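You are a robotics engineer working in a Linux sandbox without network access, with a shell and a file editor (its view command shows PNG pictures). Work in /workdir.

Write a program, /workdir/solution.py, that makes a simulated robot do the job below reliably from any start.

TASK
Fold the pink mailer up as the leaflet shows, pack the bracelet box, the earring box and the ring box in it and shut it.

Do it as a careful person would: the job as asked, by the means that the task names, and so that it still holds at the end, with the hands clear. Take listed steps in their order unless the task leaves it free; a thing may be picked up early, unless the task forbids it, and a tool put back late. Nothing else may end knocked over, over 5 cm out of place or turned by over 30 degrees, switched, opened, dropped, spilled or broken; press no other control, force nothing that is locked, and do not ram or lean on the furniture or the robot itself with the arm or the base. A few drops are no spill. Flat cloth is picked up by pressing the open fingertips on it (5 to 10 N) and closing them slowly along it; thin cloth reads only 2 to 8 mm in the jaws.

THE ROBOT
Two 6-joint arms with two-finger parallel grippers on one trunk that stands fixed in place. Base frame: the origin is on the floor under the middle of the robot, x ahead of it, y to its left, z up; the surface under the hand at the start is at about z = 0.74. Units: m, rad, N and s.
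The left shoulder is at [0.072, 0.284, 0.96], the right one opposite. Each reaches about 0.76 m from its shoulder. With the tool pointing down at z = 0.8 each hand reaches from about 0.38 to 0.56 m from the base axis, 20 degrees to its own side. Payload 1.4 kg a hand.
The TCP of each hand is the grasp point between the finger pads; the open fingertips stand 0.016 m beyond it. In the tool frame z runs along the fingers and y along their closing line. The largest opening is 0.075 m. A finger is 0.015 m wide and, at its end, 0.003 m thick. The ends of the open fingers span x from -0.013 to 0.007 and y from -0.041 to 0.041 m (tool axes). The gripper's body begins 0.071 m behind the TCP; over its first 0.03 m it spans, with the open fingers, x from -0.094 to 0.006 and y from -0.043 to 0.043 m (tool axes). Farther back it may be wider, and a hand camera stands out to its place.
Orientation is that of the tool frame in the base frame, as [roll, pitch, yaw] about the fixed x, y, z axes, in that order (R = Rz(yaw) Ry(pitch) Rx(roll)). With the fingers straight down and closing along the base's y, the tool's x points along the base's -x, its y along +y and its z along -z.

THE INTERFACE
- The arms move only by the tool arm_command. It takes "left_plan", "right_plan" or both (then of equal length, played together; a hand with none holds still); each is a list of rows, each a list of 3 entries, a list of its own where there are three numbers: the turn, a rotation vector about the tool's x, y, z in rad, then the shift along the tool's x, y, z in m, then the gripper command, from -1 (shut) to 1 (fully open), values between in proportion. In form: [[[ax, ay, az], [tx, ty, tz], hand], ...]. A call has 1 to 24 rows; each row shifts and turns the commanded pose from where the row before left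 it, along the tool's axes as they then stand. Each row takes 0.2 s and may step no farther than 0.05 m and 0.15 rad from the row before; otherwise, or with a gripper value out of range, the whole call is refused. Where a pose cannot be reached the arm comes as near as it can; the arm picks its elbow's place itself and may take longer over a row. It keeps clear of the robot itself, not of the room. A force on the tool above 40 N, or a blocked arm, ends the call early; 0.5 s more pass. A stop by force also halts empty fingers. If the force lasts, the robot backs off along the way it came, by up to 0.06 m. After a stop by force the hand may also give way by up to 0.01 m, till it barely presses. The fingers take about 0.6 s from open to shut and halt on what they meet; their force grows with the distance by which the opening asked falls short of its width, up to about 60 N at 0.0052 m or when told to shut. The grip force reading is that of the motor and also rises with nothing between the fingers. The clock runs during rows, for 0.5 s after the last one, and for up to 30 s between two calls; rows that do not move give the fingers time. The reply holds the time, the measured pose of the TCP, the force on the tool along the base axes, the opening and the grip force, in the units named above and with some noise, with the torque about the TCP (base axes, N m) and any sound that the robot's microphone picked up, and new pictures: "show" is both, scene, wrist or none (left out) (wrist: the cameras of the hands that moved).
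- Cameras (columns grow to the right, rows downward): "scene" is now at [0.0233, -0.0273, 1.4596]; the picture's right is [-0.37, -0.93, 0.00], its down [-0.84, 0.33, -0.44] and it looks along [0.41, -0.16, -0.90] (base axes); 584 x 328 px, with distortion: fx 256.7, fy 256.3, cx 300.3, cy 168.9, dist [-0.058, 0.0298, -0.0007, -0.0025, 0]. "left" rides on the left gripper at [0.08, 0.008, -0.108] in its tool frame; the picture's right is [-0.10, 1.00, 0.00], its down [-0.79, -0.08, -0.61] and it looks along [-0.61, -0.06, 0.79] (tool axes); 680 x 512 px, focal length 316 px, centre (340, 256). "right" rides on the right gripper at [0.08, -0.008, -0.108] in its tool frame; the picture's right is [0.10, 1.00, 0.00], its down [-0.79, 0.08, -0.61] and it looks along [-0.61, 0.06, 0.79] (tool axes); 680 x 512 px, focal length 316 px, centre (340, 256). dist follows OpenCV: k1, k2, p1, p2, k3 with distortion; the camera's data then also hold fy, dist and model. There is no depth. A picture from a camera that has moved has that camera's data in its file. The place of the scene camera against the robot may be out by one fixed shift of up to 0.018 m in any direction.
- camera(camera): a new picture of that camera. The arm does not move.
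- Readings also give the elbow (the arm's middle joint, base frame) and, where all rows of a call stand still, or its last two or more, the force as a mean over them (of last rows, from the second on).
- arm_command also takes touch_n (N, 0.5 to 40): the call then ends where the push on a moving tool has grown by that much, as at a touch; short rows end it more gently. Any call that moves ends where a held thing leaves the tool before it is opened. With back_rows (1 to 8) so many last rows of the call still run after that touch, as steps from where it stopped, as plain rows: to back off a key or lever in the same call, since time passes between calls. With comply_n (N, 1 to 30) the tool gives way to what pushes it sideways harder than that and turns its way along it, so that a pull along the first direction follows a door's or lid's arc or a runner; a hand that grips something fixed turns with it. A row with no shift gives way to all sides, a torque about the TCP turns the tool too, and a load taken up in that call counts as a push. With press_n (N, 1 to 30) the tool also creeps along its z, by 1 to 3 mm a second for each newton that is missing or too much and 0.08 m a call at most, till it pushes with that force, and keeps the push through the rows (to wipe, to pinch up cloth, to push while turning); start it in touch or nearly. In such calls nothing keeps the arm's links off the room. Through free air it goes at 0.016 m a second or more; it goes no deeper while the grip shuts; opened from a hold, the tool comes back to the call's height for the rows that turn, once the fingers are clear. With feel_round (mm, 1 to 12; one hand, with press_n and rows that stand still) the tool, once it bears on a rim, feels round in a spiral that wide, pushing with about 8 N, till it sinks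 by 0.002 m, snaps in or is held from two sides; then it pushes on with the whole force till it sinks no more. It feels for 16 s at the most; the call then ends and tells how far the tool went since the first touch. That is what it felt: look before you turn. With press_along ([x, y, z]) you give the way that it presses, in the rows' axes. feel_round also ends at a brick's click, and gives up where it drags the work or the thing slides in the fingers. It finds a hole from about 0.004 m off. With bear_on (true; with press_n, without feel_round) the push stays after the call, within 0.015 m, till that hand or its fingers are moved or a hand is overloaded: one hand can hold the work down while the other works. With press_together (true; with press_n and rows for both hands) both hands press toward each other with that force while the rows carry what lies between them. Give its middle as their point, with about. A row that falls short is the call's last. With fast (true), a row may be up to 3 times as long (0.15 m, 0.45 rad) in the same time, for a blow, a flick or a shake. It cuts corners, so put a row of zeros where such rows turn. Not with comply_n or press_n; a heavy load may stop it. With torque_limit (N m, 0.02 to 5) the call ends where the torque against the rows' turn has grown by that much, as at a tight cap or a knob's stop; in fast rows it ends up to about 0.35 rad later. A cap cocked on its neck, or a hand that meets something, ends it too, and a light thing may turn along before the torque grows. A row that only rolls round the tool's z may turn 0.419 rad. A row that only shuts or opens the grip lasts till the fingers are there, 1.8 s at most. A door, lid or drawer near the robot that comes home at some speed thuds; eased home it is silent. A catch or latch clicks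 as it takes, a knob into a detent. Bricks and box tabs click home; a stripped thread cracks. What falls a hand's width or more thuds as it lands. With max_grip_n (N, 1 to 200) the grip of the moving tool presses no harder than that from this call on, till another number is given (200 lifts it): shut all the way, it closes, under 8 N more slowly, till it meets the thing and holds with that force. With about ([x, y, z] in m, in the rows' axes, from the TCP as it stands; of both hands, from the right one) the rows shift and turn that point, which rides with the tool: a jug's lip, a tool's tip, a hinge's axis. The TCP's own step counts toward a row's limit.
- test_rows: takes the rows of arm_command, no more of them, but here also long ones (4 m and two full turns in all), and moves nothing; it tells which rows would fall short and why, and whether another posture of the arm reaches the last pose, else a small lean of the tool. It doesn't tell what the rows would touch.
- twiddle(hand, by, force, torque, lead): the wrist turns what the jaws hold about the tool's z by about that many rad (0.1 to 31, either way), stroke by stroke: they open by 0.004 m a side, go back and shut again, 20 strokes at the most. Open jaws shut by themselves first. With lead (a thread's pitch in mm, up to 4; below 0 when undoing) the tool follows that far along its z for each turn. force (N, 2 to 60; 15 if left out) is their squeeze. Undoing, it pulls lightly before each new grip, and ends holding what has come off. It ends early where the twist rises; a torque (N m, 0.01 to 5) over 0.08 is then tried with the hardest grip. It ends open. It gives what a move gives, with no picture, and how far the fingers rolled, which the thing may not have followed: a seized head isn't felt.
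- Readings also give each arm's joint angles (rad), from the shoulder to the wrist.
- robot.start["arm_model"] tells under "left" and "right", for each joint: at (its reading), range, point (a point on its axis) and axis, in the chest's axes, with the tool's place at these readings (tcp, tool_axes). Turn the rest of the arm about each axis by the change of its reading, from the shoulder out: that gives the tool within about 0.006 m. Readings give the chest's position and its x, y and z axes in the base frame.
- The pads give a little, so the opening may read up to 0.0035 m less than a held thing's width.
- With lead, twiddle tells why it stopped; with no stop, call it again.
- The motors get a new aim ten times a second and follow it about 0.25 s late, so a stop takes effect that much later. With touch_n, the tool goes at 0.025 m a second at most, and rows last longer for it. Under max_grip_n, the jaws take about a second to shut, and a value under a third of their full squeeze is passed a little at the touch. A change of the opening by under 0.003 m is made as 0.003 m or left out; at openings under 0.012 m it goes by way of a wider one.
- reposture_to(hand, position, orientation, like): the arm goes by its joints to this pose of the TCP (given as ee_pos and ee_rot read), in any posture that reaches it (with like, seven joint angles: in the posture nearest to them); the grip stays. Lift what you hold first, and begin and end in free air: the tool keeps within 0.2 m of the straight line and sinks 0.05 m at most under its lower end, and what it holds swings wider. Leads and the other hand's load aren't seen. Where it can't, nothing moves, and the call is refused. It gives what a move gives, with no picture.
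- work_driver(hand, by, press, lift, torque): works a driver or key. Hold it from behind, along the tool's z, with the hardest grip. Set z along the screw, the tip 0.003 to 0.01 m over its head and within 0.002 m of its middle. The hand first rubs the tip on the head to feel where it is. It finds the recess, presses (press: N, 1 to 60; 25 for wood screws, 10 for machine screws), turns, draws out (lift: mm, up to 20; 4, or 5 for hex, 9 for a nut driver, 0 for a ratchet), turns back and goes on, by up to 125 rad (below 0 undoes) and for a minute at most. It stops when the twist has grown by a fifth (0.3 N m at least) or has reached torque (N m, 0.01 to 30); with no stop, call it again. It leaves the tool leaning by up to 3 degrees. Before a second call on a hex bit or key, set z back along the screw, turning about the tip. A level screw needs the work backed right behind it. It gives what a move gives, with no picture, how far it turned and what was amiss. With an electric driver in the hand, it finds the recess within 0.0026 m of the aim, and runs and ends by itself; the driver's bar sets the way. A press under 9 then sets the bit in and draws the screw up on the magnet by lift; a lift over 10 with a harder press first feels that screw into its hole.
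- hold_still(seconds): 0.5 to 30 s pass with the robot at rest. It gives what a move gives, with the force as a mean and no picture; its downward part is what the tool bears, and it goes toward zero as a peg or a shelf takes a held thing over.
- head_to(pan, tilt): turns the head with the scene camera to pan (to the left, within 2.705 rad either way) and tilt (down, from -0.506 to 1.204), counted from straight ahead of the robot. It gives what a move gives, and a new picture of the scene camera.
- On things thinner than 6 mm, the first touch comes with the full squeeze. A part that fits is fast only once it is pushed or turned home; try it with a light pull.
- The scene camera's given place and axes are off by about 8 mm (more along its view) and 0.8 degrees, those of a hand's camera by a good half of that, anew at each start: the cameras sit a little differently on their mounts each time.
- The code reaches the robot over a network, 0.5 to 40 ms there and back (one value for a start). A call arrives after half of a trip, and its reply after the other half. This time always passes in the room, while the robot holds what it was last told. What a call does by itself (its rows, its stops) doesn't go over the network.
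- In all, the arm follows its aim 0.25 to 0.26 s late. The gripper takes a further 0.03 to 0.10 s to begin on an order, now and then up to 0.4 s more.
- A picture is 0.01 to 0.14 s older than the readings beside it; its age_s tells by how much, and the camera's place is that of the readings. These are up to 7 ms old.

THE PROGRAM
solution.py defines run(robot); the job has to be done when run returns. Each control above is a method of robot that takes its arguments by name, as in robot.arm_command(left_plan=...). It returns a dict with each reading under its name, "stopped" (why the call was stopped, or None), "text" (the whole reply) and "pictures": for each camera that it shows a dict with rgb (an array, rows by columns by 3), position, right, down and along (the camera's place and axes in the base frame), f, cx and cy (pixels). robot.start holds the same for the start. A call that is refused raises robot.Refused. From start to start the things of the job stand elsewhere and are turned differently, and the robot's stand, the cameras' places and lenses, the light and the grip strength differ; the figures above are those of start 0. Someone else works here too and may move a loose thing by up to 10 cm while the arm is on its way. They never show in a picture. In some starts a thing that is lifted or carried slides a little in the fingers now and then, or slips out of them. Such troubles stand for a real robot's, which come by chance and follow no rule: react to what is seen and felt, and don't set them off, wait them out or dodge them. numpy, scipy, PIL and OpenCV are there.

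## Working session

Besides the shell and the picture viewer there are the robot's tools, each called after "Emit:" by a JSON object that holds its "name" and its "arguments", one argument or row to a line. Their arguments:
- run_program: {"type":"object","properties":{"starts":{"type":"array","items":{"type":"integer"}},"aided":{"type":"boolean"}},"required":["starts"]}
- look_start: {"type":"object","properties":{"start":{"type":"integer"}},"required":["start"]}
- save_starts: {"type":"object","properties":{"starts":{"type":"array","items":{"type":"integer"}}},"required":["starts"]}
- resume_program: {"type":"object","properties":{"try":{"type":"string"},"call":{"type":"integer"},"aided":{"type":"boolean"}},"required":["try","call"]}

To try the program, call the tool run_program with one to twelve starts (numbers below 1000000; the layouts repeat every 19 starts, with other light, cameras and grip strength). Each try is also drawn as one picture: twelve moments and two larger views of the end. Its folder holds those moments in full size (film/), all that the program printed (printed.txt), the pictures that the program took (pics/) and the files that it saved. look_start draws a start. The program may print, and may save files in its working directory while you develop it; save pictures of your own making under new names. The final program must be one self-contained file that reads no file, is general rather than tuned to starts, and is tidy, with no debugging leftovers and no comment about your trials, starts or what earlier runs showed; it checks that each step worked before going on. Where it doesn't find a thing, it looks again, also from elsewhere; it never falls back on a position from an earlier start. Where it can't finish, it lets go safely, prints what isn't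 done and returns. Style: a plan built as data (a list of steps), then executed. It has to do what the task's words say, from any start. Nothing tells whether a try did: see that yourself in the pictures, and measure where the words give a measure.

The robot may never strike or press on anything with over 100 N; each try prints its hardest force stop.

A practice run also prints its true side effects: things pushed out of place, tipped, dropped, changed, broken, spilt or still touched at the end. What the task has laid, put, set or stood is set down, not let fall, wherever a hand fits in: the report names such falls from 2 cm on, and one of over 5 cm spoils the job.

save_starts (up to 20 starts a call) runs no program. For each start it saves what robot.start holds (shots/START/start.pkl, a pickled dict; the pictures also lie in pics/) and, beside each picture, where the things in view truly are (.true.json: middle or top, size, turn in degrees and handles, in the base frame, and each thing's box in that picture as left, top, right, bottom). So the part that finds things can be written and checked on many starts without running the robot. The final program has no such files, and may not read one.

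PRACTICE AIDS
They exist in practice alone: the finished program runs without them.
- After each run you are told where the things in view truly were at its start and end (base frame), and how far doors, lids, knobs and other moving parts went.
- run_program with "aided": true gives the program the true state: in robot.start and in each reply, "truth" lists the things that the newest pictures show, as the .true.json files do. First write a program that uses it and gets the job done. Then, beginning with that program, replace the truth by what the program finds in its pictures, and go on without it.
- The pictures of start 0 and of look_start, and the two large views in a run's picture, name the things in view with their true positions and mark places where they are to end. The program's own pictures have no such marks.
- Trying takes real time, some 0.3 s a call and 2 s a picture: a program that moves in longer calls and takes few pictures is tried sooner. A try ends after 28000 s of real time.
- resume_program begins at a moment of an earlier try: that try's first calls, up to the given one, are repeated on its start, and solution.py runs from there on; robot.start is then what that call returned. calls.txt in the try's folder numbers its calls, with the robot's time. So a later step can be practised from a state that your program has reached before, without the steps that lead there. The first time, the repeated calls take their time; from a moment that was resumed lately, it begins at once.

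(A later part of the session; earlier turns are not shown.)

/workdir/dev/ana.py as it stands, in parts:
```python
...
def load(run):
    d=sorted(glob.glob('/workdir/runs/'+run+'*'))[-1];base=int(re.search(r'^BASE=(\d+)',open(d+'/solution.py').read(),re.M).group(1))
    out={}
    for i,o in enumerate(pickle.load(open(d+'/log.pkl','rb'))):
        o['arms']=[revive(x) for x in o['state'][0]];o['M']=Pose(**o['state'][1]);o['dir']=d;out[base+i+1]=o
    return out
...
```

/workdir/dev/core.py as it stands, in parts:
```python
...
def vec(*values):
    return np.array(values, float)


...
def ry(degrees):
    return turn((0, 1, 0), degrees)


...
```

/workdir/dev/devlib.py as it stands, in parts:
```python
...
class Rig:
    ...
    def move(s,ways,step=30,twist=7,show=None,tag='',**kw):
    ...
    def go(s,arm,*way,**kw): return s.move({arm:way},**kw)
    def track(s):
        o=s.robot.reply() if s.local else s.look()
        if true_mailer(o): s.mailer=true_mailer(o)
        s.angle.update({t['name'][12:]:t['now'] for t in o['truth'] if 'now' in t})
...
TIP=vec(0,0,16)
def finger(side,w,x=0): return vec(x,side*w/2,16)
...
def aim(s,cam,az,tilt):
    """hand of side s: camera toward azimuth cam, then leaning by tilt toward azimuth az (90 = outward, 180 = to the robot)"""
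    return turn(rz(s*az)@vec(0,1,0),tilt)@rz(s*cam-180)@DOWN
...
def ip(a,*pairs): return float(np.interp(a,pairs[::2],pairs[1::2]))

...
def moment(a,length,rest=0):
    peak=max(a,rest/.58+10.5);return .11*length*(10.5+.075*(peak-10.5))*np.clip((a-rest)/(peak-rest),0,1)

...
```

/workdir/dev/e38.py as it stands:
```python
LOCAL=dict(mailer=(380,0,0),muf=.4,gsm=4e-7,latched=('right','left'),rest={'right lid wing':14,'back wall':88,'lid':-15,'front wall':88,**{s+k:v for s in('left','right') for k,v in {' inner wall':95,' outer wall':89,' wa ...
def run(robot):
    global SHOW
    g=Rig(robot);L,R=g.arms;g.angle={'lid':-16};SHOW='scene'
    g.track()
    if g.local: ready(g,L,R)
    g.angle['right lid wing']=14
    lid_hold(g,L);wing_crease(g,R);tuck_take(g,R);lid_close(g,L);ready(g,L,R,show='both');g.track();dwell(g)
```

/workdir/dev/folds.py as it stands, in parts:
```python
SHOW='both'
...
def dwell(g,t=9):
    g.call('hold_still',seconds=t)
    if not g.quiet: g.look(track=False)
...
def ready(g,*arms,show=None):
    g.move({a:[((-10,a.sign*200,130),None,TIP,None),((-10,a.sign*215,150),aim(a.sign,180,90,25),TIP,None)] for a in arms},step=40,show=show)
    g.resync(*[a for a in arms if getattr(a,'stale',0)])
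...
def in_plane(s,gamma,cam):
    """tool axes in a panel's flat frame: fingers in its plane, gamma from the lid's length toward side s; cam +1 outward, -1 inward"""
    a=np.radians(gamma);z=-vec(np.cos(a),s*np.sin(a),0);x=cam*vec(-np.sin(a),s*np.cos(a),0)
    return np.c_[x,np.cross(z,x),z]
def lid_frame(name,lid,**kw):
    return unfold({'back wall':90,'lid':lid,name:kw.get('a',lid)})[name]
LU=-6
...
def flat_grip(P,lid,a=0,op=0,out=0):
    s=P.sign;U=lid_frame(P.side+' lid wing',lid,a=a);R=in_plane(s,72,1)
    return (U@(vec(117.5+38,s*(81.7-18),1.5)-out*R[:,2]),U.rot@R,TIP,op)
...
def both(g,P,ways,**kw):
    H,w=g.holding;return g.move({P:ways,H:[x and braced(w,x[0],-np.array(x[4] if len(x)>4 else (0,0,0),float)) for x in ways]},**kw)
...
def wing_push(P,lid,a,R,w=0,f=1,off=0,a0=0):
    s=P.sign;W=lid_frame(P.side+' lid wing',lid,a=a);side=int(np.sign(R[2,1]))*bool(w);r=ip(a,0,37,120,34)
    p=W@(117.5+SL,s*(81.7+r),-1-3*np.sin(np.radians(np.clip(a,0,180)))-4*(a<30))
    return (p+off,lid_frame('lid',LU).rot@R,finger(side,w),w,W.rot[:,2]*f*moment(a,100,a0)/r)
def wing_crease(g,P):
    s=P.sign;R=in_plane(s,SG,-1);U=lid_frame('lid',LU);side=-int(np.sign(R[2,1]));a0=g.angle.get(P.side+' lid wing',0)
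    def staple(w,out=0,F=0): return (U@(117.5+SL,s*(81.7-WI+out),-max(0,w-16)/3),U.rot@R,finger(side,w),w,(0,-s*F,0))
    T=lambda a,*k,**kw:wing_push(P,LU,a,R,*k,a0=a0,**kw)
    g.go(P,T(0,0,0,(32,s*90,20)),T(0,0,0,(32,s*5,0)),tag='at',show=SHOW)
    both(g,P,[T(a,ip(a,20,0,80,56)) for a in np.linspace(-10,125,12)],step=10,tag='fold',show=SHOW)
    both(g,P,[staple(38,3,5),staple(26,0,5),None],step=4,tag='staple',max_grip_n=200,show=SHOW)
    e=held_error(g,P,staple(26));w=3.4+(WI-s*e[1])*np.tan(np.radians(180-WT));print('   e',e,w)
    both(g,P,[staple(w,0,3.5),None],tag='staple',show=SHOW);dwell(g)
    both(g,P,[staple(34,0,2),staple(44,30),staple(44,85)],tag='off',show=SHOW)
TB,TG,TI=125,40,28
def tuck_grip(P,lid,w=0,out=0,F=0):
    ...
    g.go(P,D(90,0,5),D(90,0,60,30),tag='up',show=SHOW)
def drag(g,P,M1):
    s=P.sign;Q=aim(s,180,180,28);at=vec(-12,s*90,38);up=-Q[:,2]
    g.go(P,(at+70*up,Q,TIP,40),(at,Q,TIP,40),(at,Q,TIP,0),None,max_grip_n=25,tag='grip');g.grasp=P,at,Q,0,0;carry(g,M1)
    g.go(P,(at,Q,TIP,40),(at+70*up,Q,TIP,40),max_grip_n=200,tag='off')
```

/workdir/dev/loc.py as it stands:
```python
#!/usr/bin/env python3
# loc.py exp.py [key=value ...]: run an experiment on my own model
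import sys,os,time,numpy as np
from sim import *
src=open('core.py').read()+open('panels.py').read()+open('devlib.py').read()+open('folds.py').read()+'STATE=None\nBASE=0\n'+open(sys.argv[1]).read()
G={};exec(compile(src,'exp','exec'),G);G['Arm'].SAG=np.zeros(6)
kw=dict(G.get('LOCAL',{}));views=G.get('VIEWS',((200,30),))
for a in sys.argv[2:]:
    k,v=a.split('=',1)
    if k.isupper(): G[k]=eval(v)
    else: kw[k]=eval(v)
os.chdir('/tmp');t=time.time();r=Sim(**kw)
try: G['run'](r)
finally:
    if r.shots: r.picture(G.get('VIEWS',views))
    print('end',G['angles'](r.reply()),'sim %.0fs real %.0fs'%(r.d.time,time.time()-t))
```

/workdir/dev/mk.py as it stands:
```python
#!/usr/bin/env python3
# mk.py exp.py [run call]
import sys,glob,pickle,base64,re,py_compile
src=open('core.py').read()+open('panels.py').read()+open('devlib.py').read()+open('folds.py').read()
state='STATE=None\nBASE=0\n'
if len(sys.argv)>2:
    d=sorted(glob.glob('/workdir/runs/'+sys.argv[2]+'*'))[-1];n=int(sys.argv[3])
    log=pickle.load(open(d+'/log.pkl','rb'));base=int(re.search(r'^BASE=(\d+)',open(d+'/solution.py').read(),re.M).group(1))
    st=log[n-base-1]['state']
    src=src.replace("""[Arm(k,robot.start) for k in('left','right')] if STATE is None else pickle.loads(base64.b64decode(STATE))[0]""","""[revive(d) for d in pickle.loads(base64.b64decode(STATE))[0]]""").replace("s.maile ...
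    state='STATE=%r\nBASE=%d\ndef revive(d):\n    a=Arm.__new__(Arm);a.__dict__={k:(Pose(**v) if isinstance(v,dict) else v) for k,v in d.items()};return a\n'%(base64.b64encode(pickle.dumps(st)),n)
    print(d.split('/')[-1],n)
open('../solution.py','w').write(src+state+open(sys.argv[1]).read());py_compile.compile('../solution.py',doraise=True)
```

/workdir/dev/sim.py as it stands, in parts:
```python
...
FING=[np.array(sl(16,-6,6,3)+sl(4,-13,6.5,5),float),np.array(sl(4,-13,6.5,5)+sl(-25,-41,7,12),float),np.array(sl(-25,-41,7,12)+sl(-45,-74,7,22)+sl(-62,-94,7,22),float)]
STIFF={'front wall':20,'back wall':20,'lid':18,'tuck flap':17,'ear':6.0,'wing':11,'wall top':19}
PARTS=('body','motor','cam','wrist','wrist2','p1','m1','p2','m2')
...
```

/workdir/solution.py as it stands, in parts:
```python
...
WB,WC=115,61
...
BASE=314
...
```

Emit:
{"name": "resume_program", "arguments": {
  "try": "063_start13",
  "call": 314,
  "aided": true
}}

```text
start 13: the program ran to its end; ended at 718 s after 7 calls; force stops 0; side effects: order box lid is still touched; order box left dust is still touched; picture: runs/065_start13/film.png
truly, at the start (base frame, m): pink mailer middle [0.421, 0.005, 0.741], turned -97.0 degrees; bracelet box middle [0.419, -0.299, 0.749], turned 132.0 degrees; pink mailer inside top [0.425, 0.005, 0.743], turned -97.0 degrees; earring box middle [0.318, -0.262, 0.749], turned -94.0 degrees; ring box middle [0.395, 0.36, 0.75], turned -80.0 degrees; pink mailer left front ear middle [0.35, 0.129, 0.741], turned to -0.0 degrees (shut 90.0, open 0.0); pink mailer right wall top middle [0.403, -0.152, 0.741], turned to 0.0 degrees (shut 90.0, open 0.0); pink mailer right inner wall middle [0.399, -0.185, 0.741], turned to 0.0 degrees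 (shut 90.0, open 0.0); pink mailer right outer wall middle [0.407, -0.118, 0.741], turned to -0.0 degrees (shut 90.0, open 0.0); pink mailer right front ear middle [0.323, -0.099, 0.741], turned to -0.0 degrees (shut 90.0, open 0.0); pink mailer front wall middle [0.335, 0.015, 0.741], turned to 0.0 degrees (shut 90.0, open 0.0); pink mailer left outer wall middle [0.436, 0.128, 0.741], turned to -0.0 degrees (shut 90.0, open 0.0); pink mailer left wall top middle [0.44, 0.162, 0.741], turned to 0.0 degrees (shut 90.0, open 0.0); pink mailer right back ear middle [0.493, -0.119, 0.741], turned to 0.0 degrees (shut 90.0, open 0.0); pink mailer left inner wall middle [0.444, 0.195, 0.741], turned to 0.0 degrees (shut 90.0, open 0.0); pink mailer left back ear middle [0.52, 0.109, 0.741], turned to 0.0 degrees (shut 90.0, open 0.0)
truly, at the end (base frame, m): pink mailer middle [0.381, 0.001, 0.742], turned -89.0 degrees; bracelet box middle [0.419, -0.299, 0.749], turned 132.0 degrees; pink mailer inside top [0.385, 0.001, 0.743], turned -89.0 degrees; ring box middle [0.395, 0.36, 0.75], turned -80.0 degrees; pink mailer left lid wing middle [0.443, 0.106, 0.858], turned to -1.2 degrees (shut 90.0, open 0.0); pink mailer right lid wing middle [0.424, -0.09, 0.861], turned to 64.9 degrees (shut 90.0, open 0.0); pink mailer right wall top middle [0.382, -0.089, 0.803], turned to 81.4 degrees (shut 90.0, open 0.0); pink mailer lid middle [0.444, 0.002, 0.857], turned to -8.0 degrees (shut 90.0, open 0.0); pink mailer left wall top middle [0.38, 0.091, 0.803], turned to 80.0 degrees (shut 90.0, open 0.0); pink mailer tuck flap middle [0.423, 0.001, 0.913], turned to 94.9 degrees (shut 90.0, open 0.0); pink mailer right front ear middle [0.35, -0.09, 0.771], turned to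 89.5 degrees (shut 90.0, open 0.0); pink mailer right outer wall middle [0.382, -0.093, 0.773], turned to 89.6 degrees (shut 90.0, open 0.0); pink mailer right inner wall middle [0.382, -0.086, 0.774], turned to 97.8 degrees (shut 90.0, open 0.0); pink mailer left inner wall middle [0.38, 0.087, 0.774], turned to 99.3 degrees (shut 90.0, open 0.0); pink mailer left outer wall middle [0.38, 0.094, 0.772], turned to 89.6 degrees (shut 90.0, open 0.0); pink mailer back wall middle [0.437, 0.001, 0.773], turned to 90.7 degrees (shut 90.0, open 0.0)
truly, parts that move: pink mailer left front ear turns from 90 (shut) to 0 (open) degrees: -0 at the start, -0 to 89.5 on the way, 89.5 at the end; pink mailer right wall top turns from 90 (shut) to 0 (open) degrees: 0 at the start, 0 to 81.7 on the way, 81.4 at the end; pink mailer right inner wall turns from 90 (shut) to 0 (open) degrees: 0 at the start, 0 to 97.8 on the way, 97.8 at the end; pink mailer right outer wall turns from 90 (shut) to 0 (open) degrees: -0 at the start, -0 to 89.6 on the way, 89.6 at the end; pink mailer right front ear turns from 90 (shut) to 0 (open) degrees: -0 at the start, -0 to 89.5 on the way, 89.5 at the end; pink mailer front wall turns from 90 (shut) to 0 (open) degrees: 0 at the start, 0 to 89.4 on the way, 89.4 at the end; pink mailer left outer wall turns from 90 (shut) to 0 (open) degrees: -0 at the start, -0 to 89.6 on the way, 89.6 at the end; pink mailer left wall top turns from 90 (shut) to 0 (open) degrees: 0 at the start, 0 to 80 on the way, 80 at the end
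316 look Li=99 Lo=90 Lt=80 Lw=6 Ri=98 Ro=90 Rt=82 Rw=109 b=91 lid=-9 tuck=95 M385,9,742 -2 t0
318 look Li=99 Lo=90 Lt=80 Lw=5 Ri=98 Ro=90 Rt=82 Rw=110 b=91 lid=-9 tuck=95 M384,7,741 -1 t0
319 back r(-15,-106,128) e(1,1,0) F(3,1,-4) w40 Lfe=90 Li=99 Lo=90 Lt=80 Ri=98 Ro=90 Rt=82 Rw=65 b=91 lid=-8 tuck=95 M381,1,742 1 t0  
321 look Lfe=90 Li=99 Lo=90 Lt=80 Ri=98 Ro=90 Rt=81 Rw=65 b=91 lid=-8 tuck=95 M381,1,742 1 t0
```

```bash
cd /workdir/dev; python3 - <<'E'
s=open('folds.py').read()
a=s.index('TB,TG,TI');b=s.index('def drag')
s=s[:a]+'''TB,TG,TS=125,32,160
def jaws(P,lid,b,psi,depth,F=0):
    """fingertips on the lid and on the tuck flap, the hand pitched like a lid at psi"""
    tan=lambda a:np.tan(np.radians(a));A=depth*tan(lid-psi)+1.7;B=depth*tan(psi+180-lid-b)+1.7;Q=lid_frame('lid',psi).rot
    p=lid_frame('lid',lid)@(227.4,P.sign*-2,1.5)+Q@(6*np.sin(np.radians(TG))-depth,0,(B-A)/2)
    return (p,Q@in_plane(P.sign,TG,1),TIP,A+B,Q@(-F,0,0))
def tuck_take(g,P):
    s=P.sign
    def T(b,w=0,f=.6,off=0):
        U=lid_frame('lid',LU);lean=ip(b,0,12,100,0);R=ry(-lean)@U.rot@in_plane(s,ip(b,0,45,100,TG),1);side=int(np.sign((U.rot.T@R)[2,1]));W=lid_frame('tuck flap',LU,a=b)
        r=ip(b,0,40,TB,35);p=W@(227.4+r,s*ip(b,0,5,100,-2),-1-3*np.sin(np.radians(np.clip(b,0,180)))-3*(b<30))
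        return (p+off,R,finger(side,w),w,W.rot[:,2]*f*moment(b,154)/r)
    g.go(P,((40,s*190,190),aim(s,180,90,40),TIP,0),T(0,0,0,(35,s*130,30)),T(0,0,0,(35,s*20,0)),tag='at',show=SHOW)
    g.go(P,*[T(b,ip(b,20,0,80,58)) for b in np.linspace(-12,TB,12)],step=10,tag='fold',show=SHOW)
    g.go(P,jaws(P,LU,130,LU,28,3),jaws(P,LU,150,LU,28,2),jaws(P,LU,TS,LU,28,2),None,step=4,tag='staple',max_grip_n=200,show=SHOW)
    H=g.holding[0];g.holding=P,jaws(P,LU,TS,LU,28,2)
    g.go(H,flat_grip(H,LU,0,30),flat_grip(H,LU,0,30,95),tag='let',show=SHOW)
def backstop(g,P):
    s=P.sign;R=aim(s,180,90,55);at=lambda x,y,z=35:((x,s*y,z),R,TIP,0)
    g.go(P,at(40,170,90),at(85,130),at(80,45),at(66,45),step=20,tag='stop',show=SHOW)
    return lambda:g.go(P,at(80,45),at(85,150,60),tag='unstop')
WP,LE,LT,TE=102,36,72,120
def lid_close(g,P):
    """P holds the last wing in while the hand on the tuck flap lowers the lid"""
    s=P.sign;H=g.holding[0];R=in_plane(s,60,1);T=lambda a,w=0,f=.6,*k,lid=LU,**kw:wing_push(P,lid,a,R,w,f,*k,**kw)
    g.go(P,T(0,0,0,(32,s*50,0)),T(0,0,0,(32,s*5,0)),tag='at',show=SHOW)
    g.go(P,*[T(a) for a in np.linspace(-10,WP,10)],step=10,tag='fold',show=SHOW)
    ls=np.linspace(LU,LE,8)[1:]
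    g.move({P:[T(WP,lid=l) for l in ls],H:[jaws(H,l,TS,l,28,3) for l in ls]},step=10,tag='enter',show=SHOW)
    g.go(P,T(WP,0,0,(0,s*20,0),lid=LE),T(WP,0,0,(0,s*50,20),lid=LE),tag='leave',show=SHOW)
    off=backstop(g,P)
    g.go(H,jaws(H,45,140,35,26,3),jaws(H,55,TE,28,22,2),step=6,tag='open',show=SHOW)
    g.go(H,jaws(H,63,TE,33,22,2),jaws(H,LT,TE,40,22,2),step=6,tag='tuck',show=SHOW)
    def D(lid,psi,F=3,up=0):
        Q=in_plane(H.sign,TG,1);p=lid_frame('lid',lid)@(227.4-24,H.sign*-2,-3)
        return (p+(0,0,up),lid_frame('lid',psi).rot@Q,finger(-int(np.sign(Q[2,1])),46),46,(0,0,-F))
    g.go(H,D(LT,20),D(80,10),D(86,6),D(91,6,5),None,step=6,tag='shut',show=SHOW)
    g.go(H,D(92,6,12),None,step=6,tag='press',show=SHOW);dwell(g);off()
    g.go(H,D(90,6,0,5),D(90,6,0,70),step=15,tag='up',show=SHOW)
'''+s[b:]
s=s.replace("""    both(g,P,[T(a,ip(a,20,0,80,56)) for a in np.linspace(-10,125,12)],step=10,tag='fold',show=SHOW)
    both(g,P,[staple(38,3,5),staple(26,0,5),None],step=4,tag='staple',max_grip_n=200,show=SHOW)""","""    g.go(P,*[T(a,ip(a,20,0,80,56),.8) for a in np.linspace(-10,125,12)],step=10,tag='fold',show=SHOW)
    g.go(P,staple(38,3,4),staple(26,0,4),None,step=4,tag='staple',max_grip_n=200,show=SHOW)""").replace("both(g,P,[staple(w,0,3.5),None],tag","g.go(P,staple(w,0,3),None,tag").replace("both(g,P,[staple(34,0,2),staple(44,30),staple(44,85)],tag","g.go(P,staple(34,0,2),staple(44,30),staple(44,85),tag")
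open('folds.py','w').write(s)
E
sed -i 's/    lid_hold(g,L);wing_crease(g,R);tuck_take/    if g.local: lid_hold(g,L);wing_crease(g,R)\n    g.holding=L,flat_grip(L,LU)\n    tuck_take/; s/^    g.track()$/    if g.local: g.track()/' e38.py; ./loc.py e38.py muf=.5 | ./f4 | tail -n +3
```

```text
3 at r(102,-123,128) e(0,1,-1) F(5,-2,-1) Rw=14 lid=-4 M379,-2,740 0 t0 
4 fold r(40,-71,133) e(6,-5,-1) F(-3,-6,1) w56 Rw=115 lid=-4 M377,1,740 1 t0 Lbody~llw:1 
5 staple r(70,-55,129) e(1,-3,0) F(-2,-6,1) w26 Rw=139 lid=-3 M381,3,740 1 t0 Lbody~llw:3 
 e [-3.8 -9.8 -0. ] 11.956271548019572
6 staple r(67,-55,130) e(2,-3,0) F(-3,-4,1) w12 Rw=161 lid=-3 M379,2,740 0 t0 Lbody~llw:3 
8 look Rw=162 lid=-2 M378,2,740 0 t0
9 off r(75,-138,130) e(0,-1,1) F(-4,2,2) w44 Rw=99 lid=-3 M379,-2,740 0 t0 Lbody~llw:2 
11 at r(111,-24,211) e(-2,1,0) F(-4,-1,-1) Rw=99 lid=-3 M378,-2,740 0 t0 Lbody~llw:1 
12 fold r(67,-1,162) e(32,-3,3) F(3,0,5) w58 Rw=99 lid=-7 tuck=29 M374,-3,740 -2 t0 Rp0~tf:10 Rp1~tf:6 Rp2~tf:3 
13 staple r(73,-3,150) e(13,-5,2) F(-2,-4,2) w14 Rw=99 lid=-6 tuck=38 M372,-3,740 -2 t0 Rbody~tf:4 Rp1~tf:7 Rp2~tf:3 
14 let l(64,155,130) e(0,1,1) F(-4,-3,1) w30 Rw=99 lid=2 tuck=22 M372,-2,740 -4 t0 Rbody~tf:3
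15 at l(102,122,129) e(0,-1,0) F(5,1,0) Rw=99 lid=2 tuck=22 M372,-2,740 -4 t0 Rbody~tf:0
16 fold l(31,73,138) e(2,-6,5) F(5,1,-1) Rw=99 tuck=19 M355,6,740 6 t0 Rbody~tf:0
17 enter l(-9,74,104) e(3,-6,7) F(0,2,3) r(7,-4,127) e(4,-6,-1) F(4,2,1) w14 Lw=-7 Rw=99 lid=44 tuck=24 M355,6,740 6 t0 Rbody~tf:2 llw~lwt:23 
18 leave l(-12,130,115) e(-1,0,-2) F(1,0,-2) Lw=-7 Rw=99 lid=44 tuck=24 M353,10,740 8 t0 Rbody~tf:2 llw~lwt:24
19 stop l(68,47,35) e(2,2,0) F(5,1,-1) Lw=-5 Rw=99 lid=43 tuck=24 M345,11,740 13 t0 Lcam~llw:3 Rbody~tf:2 llw~lwt:31 
20 open r(-13,0,117) e(13,-2,9) F(-1,-4,5) w29 Lw=-9 Rw=99 lid=48 tuck=19 M344,12,746 13 t6 Lcam~llw:1 Rbody~tf:2 Rp2~tf:3 llw~lwt:29
21 tuck r(-18,3,99) e(17,1,16) F(2,-2,8) w29 Lw=-20 Rw=99 lid=65 tuck=19 M341,15,740 12 t0 Rp2~tf:1 llw~lwt:30 
22 shut r(-18,4,75) e(12,2,10) F(1,-3,13) w46 Lw=-32 Rw=99 lid=87 tuck=16 M315,16,740 11 t0 fw~tf:2 liw~llw:2 llw~lwt:24 
23 press r(-19,4,74) e(11,2,10) F(1,-3,21) w46 Lw=-32 Rw=99 lid=88 tuck=11 M314,16,740 11 t0 fw~tf:4 liw~llw:2 llw~lwt:21 
25 look Lw=-32 Rw=99 lid=88 tuck=10 M312,17,740 11 t0
26 unstop l(86,151,60) e(1,1,0) F(-5,-1,1) Lw=-32 Rw=99 lid=88 tuck=10 M312,17,740 11 t0 fw~tf:5 liw~llw:2 llw~lwt:21 
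27 up r(-29,2,136) e(1,0,-1) F(1,1,-2) w46 Lw=-10 Rw=99 lid=45 tuck=15 M311,15,740 11 t0 fw~tf:5 liw~llw:2 llw~lwt:20 
28 l(-10,215,149) e(0,0,-1) F(1,1,-2) r(-10,-214,150) e(0,1,0) F(-5,1,0) w46 Lw=-9 Rw=99 lid=45 tuck=15 M311,15,740 11 t0 llw~lwt:14 
30 look Rw=99 lid=45 tuck=15 M311,15,740 11 t0
end Rw=99 lid=45 tuck=15 M311,15,740 11 t0 sim 89s real 25s
```

```bash
cd /workdir/dev; cat ana.py | head -20; python3 - <<'E'
import pickle,glob,re,numpy as np
for r in('062','064'):
    d=glob.glob('/workdir/runs/'+r+'*')[0];log=pickle.load(open(d+'/log.pkl','rb'));base=int(re.search(r'^BASE=(\d+)',open(d+'/solution.py').read(),re.M).group(1))
    for i,o in enumerate(log):
        n=i+1+base
        if 'right_width' in o and 305<=n<=318:
            A={t['name'][12:]:t['now'] for t in o.get('truth',[]) if 'now' in t}
            print(r,n,'w %.1f grip %.1f'%(1e3*o['right_width'],o['right_grip_force']),'F',o['right_wrist_force'],'T',o['right_torque'],[A.get(k) for k in('tuck flap','right lid wing','left lid wing')])
E
grep -E '^3(0[5-9]|1[0-7])' ../runs/062*/printed.txt | ./f3
```

```text
import pickle,glob,re,numpy as np,core
from core import *
exec(open('/workdir/dev/panels.py').read())
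np.set_printoptions(precision=1,suppress=True,linewidth=200)
def revive(d):
    a=Arm.__new__(Arm);a.__dict__={k:(Pose(**v) if isinstance(v,dict) else v) for k,v in d.items()};return a
def load(run):
    d=sorted(glob.glob('/workdir/runs/'+run+'*'))[-1];base=int(re.search(r'^BASE=(\d+)',open(d+'/solution.py').read(),re.M).group(1))
    out={}
    for i,o in enumerate(pickle.load(open(d+'/log.pkl','rb'))):
        o['arms']=[revive(x) for x in o['state'][0]];o['M']=Pose(**o['state'][1]);o['dir']=d;out[base+i+1]=o
    return out
def ik(a,T,q):
    q=q.copy()
    for _ in range(8):
        b,P,A=a.chain(q);q=q+np.linalg.solve(np.r_[np.radians(np.cross(A,b.at-P)).T,A.T],b.change_to(T))
    return q
062 305 w 0.0 grip 44.2 F [-6.8, -2.6, -1.3] T [-0.02, 0.07, 0.06] [-0.9, 13.5, -1.4]
062 306 w 0.0 grip 45.0 F [-4.8, -3.0, -0.6] T [0.03, 0.03, 0.03] [-0.9, 13.5, -1.2]
062 307 w 58.2 grip 1.1 F [-7.1, -1.1, 3.6] T [0.05, 0.29, -0.08] [139.0, 13.5, 2.3]
062 308 w 9.0 grip 7.9 F [0.4, 0.7, -0.1] T [-0.03, 0.12, 0.02] [165.1, 13.5, 0.8]
062 309 w 9.0 grip 7.9 F [-9.1, -3.9, -3.3] T [0.05, 0.12, -0.02] [165.0, 13.5, 0.7]
062 310 w 9.0 grip 8.1 F [-3.8, -1.6, -0.6] T [0.0, 0.08, -0.03] [164.9, 13.5, 0.6]
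062 312 w 50.4 grip 0.1 F [4.7, 1.1, 0.7] T [-0.04, -0.06, -0.04] [99.4, 13.5, 0.6]
062 313 w 2.1 grip 35.8 F [-2.8, 1.2, 0.7] T [0.01, 0.03, -0.07] [99.4, 12.7, 0.0]
062 314 w 2.1 grip 36.1 F [-1.4, 0.0, -0.1] T [0.03, -0.01, 0.0] [None, 12.1, 1.1]
062 315 w 2.4 grip 35.5 F [-1.4, -3.9, -1.0] T [0.2, -0.02, 0.16] [99.4, 86.3, 88.0]
062 316 w 24.0 grip 0.0 F [4.0, 0.4, -2.3] T [0.04, -0.07, -0.08] [None, 41.8, 42.8]
062 318 w 54.9 grip 0.0 F [1.6, -1.1, -0.1] T [0.0, -0.02, 0.03] [None, 41.8, 42.8]
064 306 w 39.9 grip 0.0 F [-2.8, 0.5, -0.8] T [-0.05, 0.04, -0.01] [-0.9, 13.5, -1.1]
064 307 w 0.0 grip 44.2 F [6.9, -2.9, -3.2] T [-0.09, -0.02, 0.04] [-0.9, 13.5, -1.1]
064 308 w 56.7 grip 0.2 F [0.7, -3.5, 0.3] T [0.05, 0.05, 0.11] [-0.9, 155.2, 0.0]
064 309 w 25.8 grip 0.0 F [-3.3, -1.7, 0.2] T [0.03, -0.04, 0.07] [-0.9, 158.0, -0.2]
064 310 w 22.8 grip 0.4 F [-3.4, -0.4, 1.0] T [0.11, -0.05, 0.02] [-0.9, 159.3, -0.2]
064 311 w 22.8 grip 0.6 F [-2.0, -0.6, 0.5] T [0.07, -0.02, 0.02] [-0.9, 159.1, -0.2]
064 313 w 44.1 grip 0.0 F [0.5, -0.8, -1.6] T [0.13, -0.04, 0.02] [-0.9, 91.8, -0.2]
064 314 w 0.0 grip 44.6 F [-1.7, 0.2, -3.1] T [-0.05, -0.01, -0.06] [-0.9, 91.8, -0.2]
064 315 w 0.0 grip 45.1 F [-6.1, -2.3, -1.4] T [0.03, 0.05, 0.08] [-0.9, 91.8, -0.2]
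064 316 w 58.2 grip 1.2 F [-1.8, -0.7, 5.4] T [-0.04, 0.27, -0.03] [152.3, 91.8, 0.4]
064 317 w 8.4 grip 36.9 F [-5.0, -1.5, -2.7] T [-0.2, 0.03, -0.05] [172.0, 91.7, 0.3]
064 318 w 8.4 grip 37.0 F [-4.0, -2.2, -3.0] T [-0.06, 0.03, -0.02] [172.0, 91.7, -1.4]
305 at r(112,-24,212) e(-1,1,1) F(-7,-3,-1) l(73,67,114) e(1,-1,-1) F(3,1,0) w50 Rw=14 lid=-17 M382,-1,741 0 t0 
306 grip l(61,68,118) e(-1,0,1) F(6,1,-2) w2 Rw=14 lid=-8 M381,1,742 0 t1 
307 fold r(43,-8,155) e(8,-3,-4) F(-7,-1,4) w58 Lw=2 Rw=14 lid=-8 tuck=139 M374,0,742 -1 t0 
308 staple r(59,-6,149) e(-4,-1,0) F(0,1,0) w9 Rw=14 lid=-8 tuck=165 M379,0,742 0 t0 stopped in row 11 (right hand): the held thing left the tool; the commanded pose is now the measured one 
309 staple r(59,-5,148) e(-3,0,0) F(-9,-4,-3) w9 Rw=14 lid=-8 tuck=165 M379,-1,742 0 t0 
311 look Rw=14 lid=-8 tuck=165 M380,0,742 0 t0
312 back r(49,-137,200) e(1,-2,0) F(5,1,1) w50 Rw=14 lid=-7 tuck=99 M380,0,742 0 t0 
313 grip r(56,-104,119) e(-1,1,1) F(-3,1,1) w2 Rw=13 lid=-8 tuck=99 M380,0,742 0 t0 
314 regrip l(63,107,116) e(1,1,-1) F(3,2,0) w2 Rw=12 lid=-7 M382,0,742 -1 t0 
315 turn r(39,-81,122) e(1,2,3) F(-1,-4,-1) w2 l(39,83,121) e(1,0,1) F(-3,4,0) w2 Lw=88 Rw=86 lid=-7 tuck=99 M386,1,742 -1 t0 
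316 back r(5,-135,142) e(1,0,0) F(4,0,-2) w24 l(6,136,142) e(2,0,1) F(4,-2,-2) w24 Lw=43 Rw=42 M381,0,741 0 t0 
317 look Lw=43 Rw=42 M381,0,741 0 t0
```

```bash
cd /workdir/dev; sed -i "s/'tuck flap':17/'tuck flap':10/; s/'wing':11/'wing':6.5/" sim.py; sed -i 's/def T(b,w=0,f=.6,off=0):/def T(b,w=0,f=.9,off=0):/' folds.py; ./loc.py e38.py muf=.5 | ./f4 | tail -n +3
```

```text
3 at r(102,-123,128) e(0,1,-1) F(5,-2,-1) Rw=14 lid=-4 M379,-2,740 0 t0 
4 fold r(37,-67,133) e(4,-1,0) F(-3,-3,1) w56 Rw=125 lid=-4 M377,-1,740 0 t0 Lbody~llw:1 
5 staple r(67,-51,130) e(-1,1,1) F(-2,-4,1) w26 Rw=145 lid=-3 M379,0,740 0 t0 Lbody~llw:2 
 e [-3.5 -2.8 0.9] 14.940418017609739
6 staple r(65,-51,131) e(0,1,1) F(-3,-1,1) w15 Rw=160 lid=-3 M377,-0,740 0 t0 Lbody~llw:2 
8 look Rw=160 lid=-3 M377,-1,740 0 t0
9 off r(75,-138,130) e(0,-1,1) F(-4,2,2) w44 Rw=98 lid=-3 M378,-1,740 0 t0 Lbody~llw:1 
11 at r(111,-24,211) e(-2,1,0) F(-4,-1,-1) Rw=98 lid=-3 M378,-1,740 0 t0 Lbody~llw:0 
12 fold r(40,-4,152) e(5,-6,-7) F(-3,0,4) w58 Rw=96 tuck=135 M375,-2,740 0 t0 Lbody~llw:0 Rp0~tf:6 Rp1~tf:3 rlw~tf:2
13 staple r(59,-3,145) e(-2,-5,-2) F(-6,-3,1) w14 Rw=96 tuck=160 M374,-2,740 -0 t0 Lbody~llw:0 Rp0~tf:5
14 let l(64,155,130) e(0,1,1) F(-4,-3,1) w30 Rw=96 tuck=160 M374,-2,740 -0 t0 Lbody~llw:0 Rp0~tf:4
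15 at l(102,122,129) e(0,-1,0) F(5,1,0) Rw=96 tuck=160 M374,-2,740 -0 t0 Rp0~tf:4
16 fold l(38,78,138) e(9,-2,4) F(6,3,-1) Lw=2 Rw=96 lid=3 tuck=165 M365,-17,740 13 t0 Rp0~tf:6
17 enter l(-2,73,109) e(10,-7,12) F(1,2,5) r(2,-10,121) e(0,-12,-8) F(1,-1,2) w14 Rw=96 lid=38 tuck=171 M370,-16,740 16 t0 Rm1~tf:0 Rp0~tf:8 
18 leave l(-12,130,115) e(-1,0,-2) F(1,-1,-2) Rw=96 lid=37 tuck=172 M372,-10,741 17 t1 Rm2~tf:1 Rp0~tf:4 llw~lwt:5 
19 stop l(66,46,35) e(0,1,0) F(4,0,-2) Rw=96 lid=37 tuck=171 M374,-10,742 16 t2 Lcam~llw:1 Rm2~tf:0 Rp0~tf:4 llw~lwt:6
20 open r(-13,-2,116) e(13,-4,8) F(-1,-4,4) w29 Lw=-5 Rw=96 lid=40 tuck=143 M372,-6,742 14 t2 Lcam~llw:1 Rp0~tf:5 llw~lwt:5 
21 tuck r(-21,-1,94) e(14,-3,12) F(1,-3,8) w29 Lw=-16 Rw=96 lid=58 tuck=144 M372,-5,740 14 t0 Lcam~llw:1 Rp0~tf:3 llw~lwt:6 
22 shut r(-23,0,71) e(6,-2,5) F(-1,-3,12) w46 Lw=-33 Rw=96 lid=87 tuck=105 M370,-4,740 13 t0 Lcam~llw:3 Rp0~fw:9 Rp0~tf:1 llw~lwt:14 
23 press r(-24,1,70) e(5,-1,6) F(0,-4,20) w46 Lw=-33 Rw=96 lid=87 tuck=105 M370,-3,740 13 t0 Rp0~fw:18 llw~lwt:13 
25 look Lw=-34 Rw=96 lid=87 tuck=105 M369,1,740 14 t0
26 unstop l(86,151,60) e(1,1,0) F(-5,-1,1) Lw=-34 Rw=96 lid=87 tuck=105 M369,2,740 14 t0 Rp0~fw:18 liw~llw:0 llw~lwt:13 
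27 up r(-30,3,136) e(-1,1,-1) F(0,1,-1) w46 Lw=-13 Rw=96 lid=47 tuck=105 M369,2,740 14 t0 Rp0~fw:11 liw~llw:0 llw~lwt:12 
28 l(-10,215,149) e(0,0,-1) F(1,1,-2) r(-10,-214,150) e(0,1,0) F(-5,1,0) w46 Lw=-13 Rw=96 lid=47 tuck=105 M369,2,740 14 t0 llw~lwt:9 
30 look Lw=-12 Rw=96 lid=47 tuck=105 M369,2,740 14 t0
end Lw=-12 Rw=96 lid=47 tuck=105 M369,2,740 14 t0 sim 89s real 25s
```

```bash
cd /workdir/dev; python3 - <<'E'
s=open('folds.py').read()
a=s.index('def tuck_take');b=s.index('def backstop')
s=s[:a]+'''def tuck_push(P,b,w=0,f=.9,off=0,b0=0):
    s=P.sign;U=lid_frame('lid',LU);lean=ip(b,0,12,100,0);R=ry(-lean)@U.rot@in_plane(s,ip(b,0,45,100,TG),1);side=int(np.sign((U.rot.T@R)[2,1]));W=lid_frame('tuck flap',LU,a=b)
    r=ip(b,0,41,120,38);p=W@(227.4+r,s*ip(b,0,5,100,-2),-1-3*np.sin(np.radians(np.clip(b,0,180)))-3*(b<30))
    return (p+off,R,finger(side,w),w,W.rot[:,2]*f*moment(b,154,b0)/r)
def tuck_crease(g,P):
    s=P.sign;T=lambda *k,**kw:tuck_push(P,*k,**kw)
    g.go(P,((40,s*190,190),aim(s,180,90,40),TIP,0),T(0,0,0,(35,s*130,30)),T(0,0,0,(35,s*20,0)),tag='at',show=SHOW)
    g.go(P,*[T(b,ip(b,20,0,80,58)) for b in np.linspace(-12,TB,11)],None,step=10,tag='fold',show=SHOW)
    g.go(P,T(80,58,0),T(50,58,0),T(50,58,0,(0,s*20,35)),T(50,58,0,(0,s*150,35)),tag='back',show=SHOW)
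def wing_grip(P,a,op=0,out=0):
    s=P.sign;U=lid_frame(P.side+' lid wing',LU,a=a);R=in_plane(s,78,1)
    return (U@(vec(117.5+45,s*(81.7+24),1.5)-out*R[:,2]),U.rot@R,TIP,op)
def wing_turn(g,P):
    g.go(P,flat_grip(P,LU,0,20),wing_grip(P,0,20),wing_grip(P,0),None,tag='regrip',max_grip_n=40,show=SHOW)
    g.go(P,*[wing_grip(P,b) for b in np.linspace(25,WB,8)],tag='turn',show=SHOW);dwell(g)
    g.go(P,wing_grip(P,90),wing_grip(P,63),tag='back',show=SHOW)
def tuck_take(g,P,H):
    s=P.sign;b0=g.angle.get('tuck flap',60);T=lambda b,f=.5,off=0:tuck_push(P,b,62,f,off,b0)
    g.go(P,((60,s*190,170),aim(s,180,90,40),TIP,0),T(b0-10,0,(0,s*140,35)),T(b0-10,0,(0,s*10,25)),T(b0-10,0),tag='at',show=SHOW)
    g.go(P,*[T(b) for b in np.linspace(b0,105,5)],jaws(P,LU,TS,LU,17,2),step=8,tag='take',show=SHOW)
    g.go(H,wing_grip(H,63,24),wing_grip(H,63,24,60),max_grip_n=200,tag='let',show=SHOW)
'''+s[b:]
s=s.replace("TB,TG,TS=125,32,160","TB,TG,TS,WB=108,32,116,110")
a=s.index("    s=P.sign;H=g.holding[0];R=in_plane(s,60,1)");b=s.index("    def D(lid,psi")
s=s[:a]+'''    s=P.sign;R=in_plane(s,60,1);T=lambda a,w=0,f=.5,*k,lid=LU,**kw:wing_push(P,lid,a,R,w,f,*k,a0=62,**kw)
    g.go(P,((-10,s*175,140),aim(s,180,120,65),TIP,0),T(62,0,0,(5,s*50,0)),T(62,0,0,(5,s*15,0)),tag='at',show=SHOW)
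    g.go(P,*[T(a) for a in np.linspace(62,WP,5)],step=10,tag='fold',show=SHOW)
    ls=np.linspace(LU,LE,8)[1:];J=lambda l:jaws(H,l,TS,ip(l,LU,LU,12,LU,LE,LE-28,LT,LT-32),ip(l,LU,17,LE,22),2)
    g.move({P:[T(WP,lid=l) for l in ls],H:[J(l) for l in ls]},step=10,tag='enter',show=SHOW)
    g.go(P,T(WP,0,0,(0,s*20,0),lid=LE),T(WP,0,0,(0,s*50,20),lid=LE),tag='leave',show=SHOW)
    off=backstop(g,P)
    g.go(H,J(45),J(55),step=6,tag='down',show=SHOW)
    g.go(H,J(63),J(LT),step=6,tag='tuck',show=SHOW)
'''+s[b:]
s=s.replace("def lid_close(g,P):","def lid_close(g,P,H):").replace("WP,LE,LT,TE=102,36,72,120","WP,LE,LT=98,36,72")
open('folds.py','w').write(s)
s=open('e38.py').read()
s=s[:s.index("    g.holding=L")]+"""    tuck_crease(g,R);off=backstop(g,R);wing_turn(g,L);off();g.angle['tuck flap']=g.angle.get('tuck flap',60) if not g.local else 60
    tuck_take(g,R,L);lid_close(g,L,R);ready(g,L,R,show='both');g.track();dwell(g)
"""
open('e38.py','w').write(s)
E
./loc.py e38.py muf=.5 | ./f4 | tail -n +9
```

```text
9 off r(75,-138,130) e(0,-1,1) F(-4,2,2) w44 Rw=98 lid=-3 M378,-1,740 0 t0 Lbody~llw:1 
11 at r(111,-24,212) e(-2,1,0) F(-4,-1,-1) Rw=98 lid=-3 M378,-1,740 0 t0 Lbody~llw:0 
12 fold r(30,-5,162) e(0,-7,-7) F(-5,-3,3) w58 Rw=98 lid=-2 tuck=116 M375,-3,740 -0 t0 Lbody~llw:0 Rp0~tf:5 Rp1~tf:3 
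13 back r(45,-153,238) e(1,-1,0) F(6,0,2) w58 Rw=98 lid=-2 tuck=62 M375,-3,740 -0 t0 Rp0~tf:3
15 stop r(68,-46,35) e(2,-1,0) F(5,0,-2) Rw=98 lid=-3 tuck=62 M375,-3,740 -0 t0 Rbody~lid:1 
16 regrip l(61,107,107) e(0,1,-1) F(-4,-3,1) w3 Rw=98 lid=-3 tuck=62 M375,-3,740 -1 t0 Rbody~lid:0
18 turn l(38,74,110) e(0,0,0) F(-1,4,2) w3 Lw=111 Rw=98 lid=-4 tuck=62 M380,3,740 -1 t0 Rbody~lid:1 Rbody~rlw:1 
20 look Lw=111 Rw=98 lid=-5 tuck=62 M380,3,740 -1 t0
21 back l(41,94,110) e(1,2,0) F(-1,0,5) w3 Lw=66 Rw=97 lid=-4 tuck=62 M380,3,740 -2 t0 Rbody~rlw:4 
22 unstop r(86,-151,60) e(1,-1,0) F(-5,1,1) Lw=65 Rw=97 lid=-4 tuck=62 M381,1,740 -2 t0 Rbody~rlw:1 
23 at r(43,-2,203) e(0,-1,0) F(1,0,0) w62 Lw=65 Rw=97 lid=-4 tuck=62 M381,1,740 -2 t0 
24 take r(53,0,162) e(4,-2,2) F(7,2,5) w38 Lw=65 Rw=97 lid=-4 tuck=114 M381,1,740 -1 t0 Rp0~tf:3
25 let l(-10,120,127) e(1,0,-1) F(4,0,-7) w24 Lw=65 Rw=97 tuck=114 M381,1,740 -1 t0 Rp0~tf:3
26 at l(40,117,133) e(0,0,0) F(5,1,-1) Lw=65 Rw=97 lid=3 tuck=113 M381,1,740 -1 t0 Rp0~tf:3
27 fold l(31,83,134) e(2,1,0) F(5,3,-1) Lw=96 Rw=97 lid=4 tuck=113 M381,1,740 -1 t0 Rp0~tf:3
28 enter l(-10,82,99) e(1,0,2) F(-1,3,2) r(-7,2,135) e(0,0,3) F(2,1,6) w31 Lw=97 Rw=97 lid=36 tuck=110 M381,-0,740 -1 t0 Rp0~tf:7 
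29 leave l(-13,133,115) e(-1,0,-2) F(1,-1,-2) Lw=87 Rw=97 lid=36 tuck=110 M381,0,740 -1 t0 Rp0~tf:5 liw~llw:1 
30 stop l(68,45,36) e(2,0,1) F(5,0,-2) Lw=87 Rw=97 lid=35 tuck=111 M382,1,740 -1 t0 Lp2~low:5 Rp0~tf:5 liw~llw:1 
31 down r(-26,5,110) e(0,3,2) F(1,2,3) w31 Lw=88 Rw=97 lid=53 tuck=112 M382,1,740 -1 t0 Lp2~low:1 Rp0~tf:5 liw~llw:2 
32 tuck r(-35,5,86) e(1,3,4) F(-2,-1,7) w31 Lw=88 Rw=97 lid=69 tuck=113 M383,2,740 -1 t0 Lp2~low:2 Rp0~tf:5 liw~llw:1 
33 shut r(-25,3,68) e(4,1,2) F(1,0,6) w46 Lw=88 Rw=97 lid=88 tuck=90 M383,2,740 -0 t0 Lp2~low:3 Rp0~tf:4 fw~tf:2 liw~llw:1 
34 press r(-29,-1,62) e(0,-3,-2) F(0,0,12) w46 Lw=88 Rw=97 lid=92 tuck=88 M383,2,740 -0 t0 base~tf:4 fw~tf:2 liw~llw:1 
36 look Lw=88 Rw=97 lid=92 tuck=88 M383,1,740 0 t0
37 unstop l(86,151,60) e(1,1,0) F(-5,-1,1) Lw=88 Rw=97 lid=92 tuck=88 M383,1,740 0 t0 base~tf:4 fw~tf:1 liw~llw:1 
38 up r(-29,1,136) e(1,-1,-1) F(1,1,-1) w46 Lw=88 Rw=97 lid=87 tuck=91 M383,1,740 0 t0 base~tf:4 fw~tf:1 liw~llw:1 
39 l(-10,215,149) e(0,0,-1) F(1,1,-2) r(-10,-214,150) e(0,1,0) F(-5,1,0) w46 Lw=88 Rw=97 lid=87 tuck=91 M383,1,740 0 t0 fw~tf:1 liw~llw:0 
41 look Lw=88 Rw=97 lid=86 tuck=92 M383,1,740 0 t0
end Lw=88 Rw=97 lid=86 tuck=92 M383,1,740 0 t0 sim 126s real 36s
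```

```bash
cd /workdir/dev; sed -i 's/R=aim(s,180,90,55);at=lambda x,y,z=35/R=aim(s,180,90,60);at=lambda x,y,z=35/; s/at(80,45),at(66,45)/at(80,55),at(66.5,55)/; s/g.go(P,at(80,45),at(85,150,60)/g.go(P,at(80,55),at(85,150,60)/' folds.py; ./loc.py e38.py muf=.5 | ./f4 | tail -n 1; ./mk.py e38.py 064 313
```

```text
end Lw=88 Rw=97 lid=86 tuck=92 M384,-1,740 1 t0 sim 125s real 36s
064_start13 313
```

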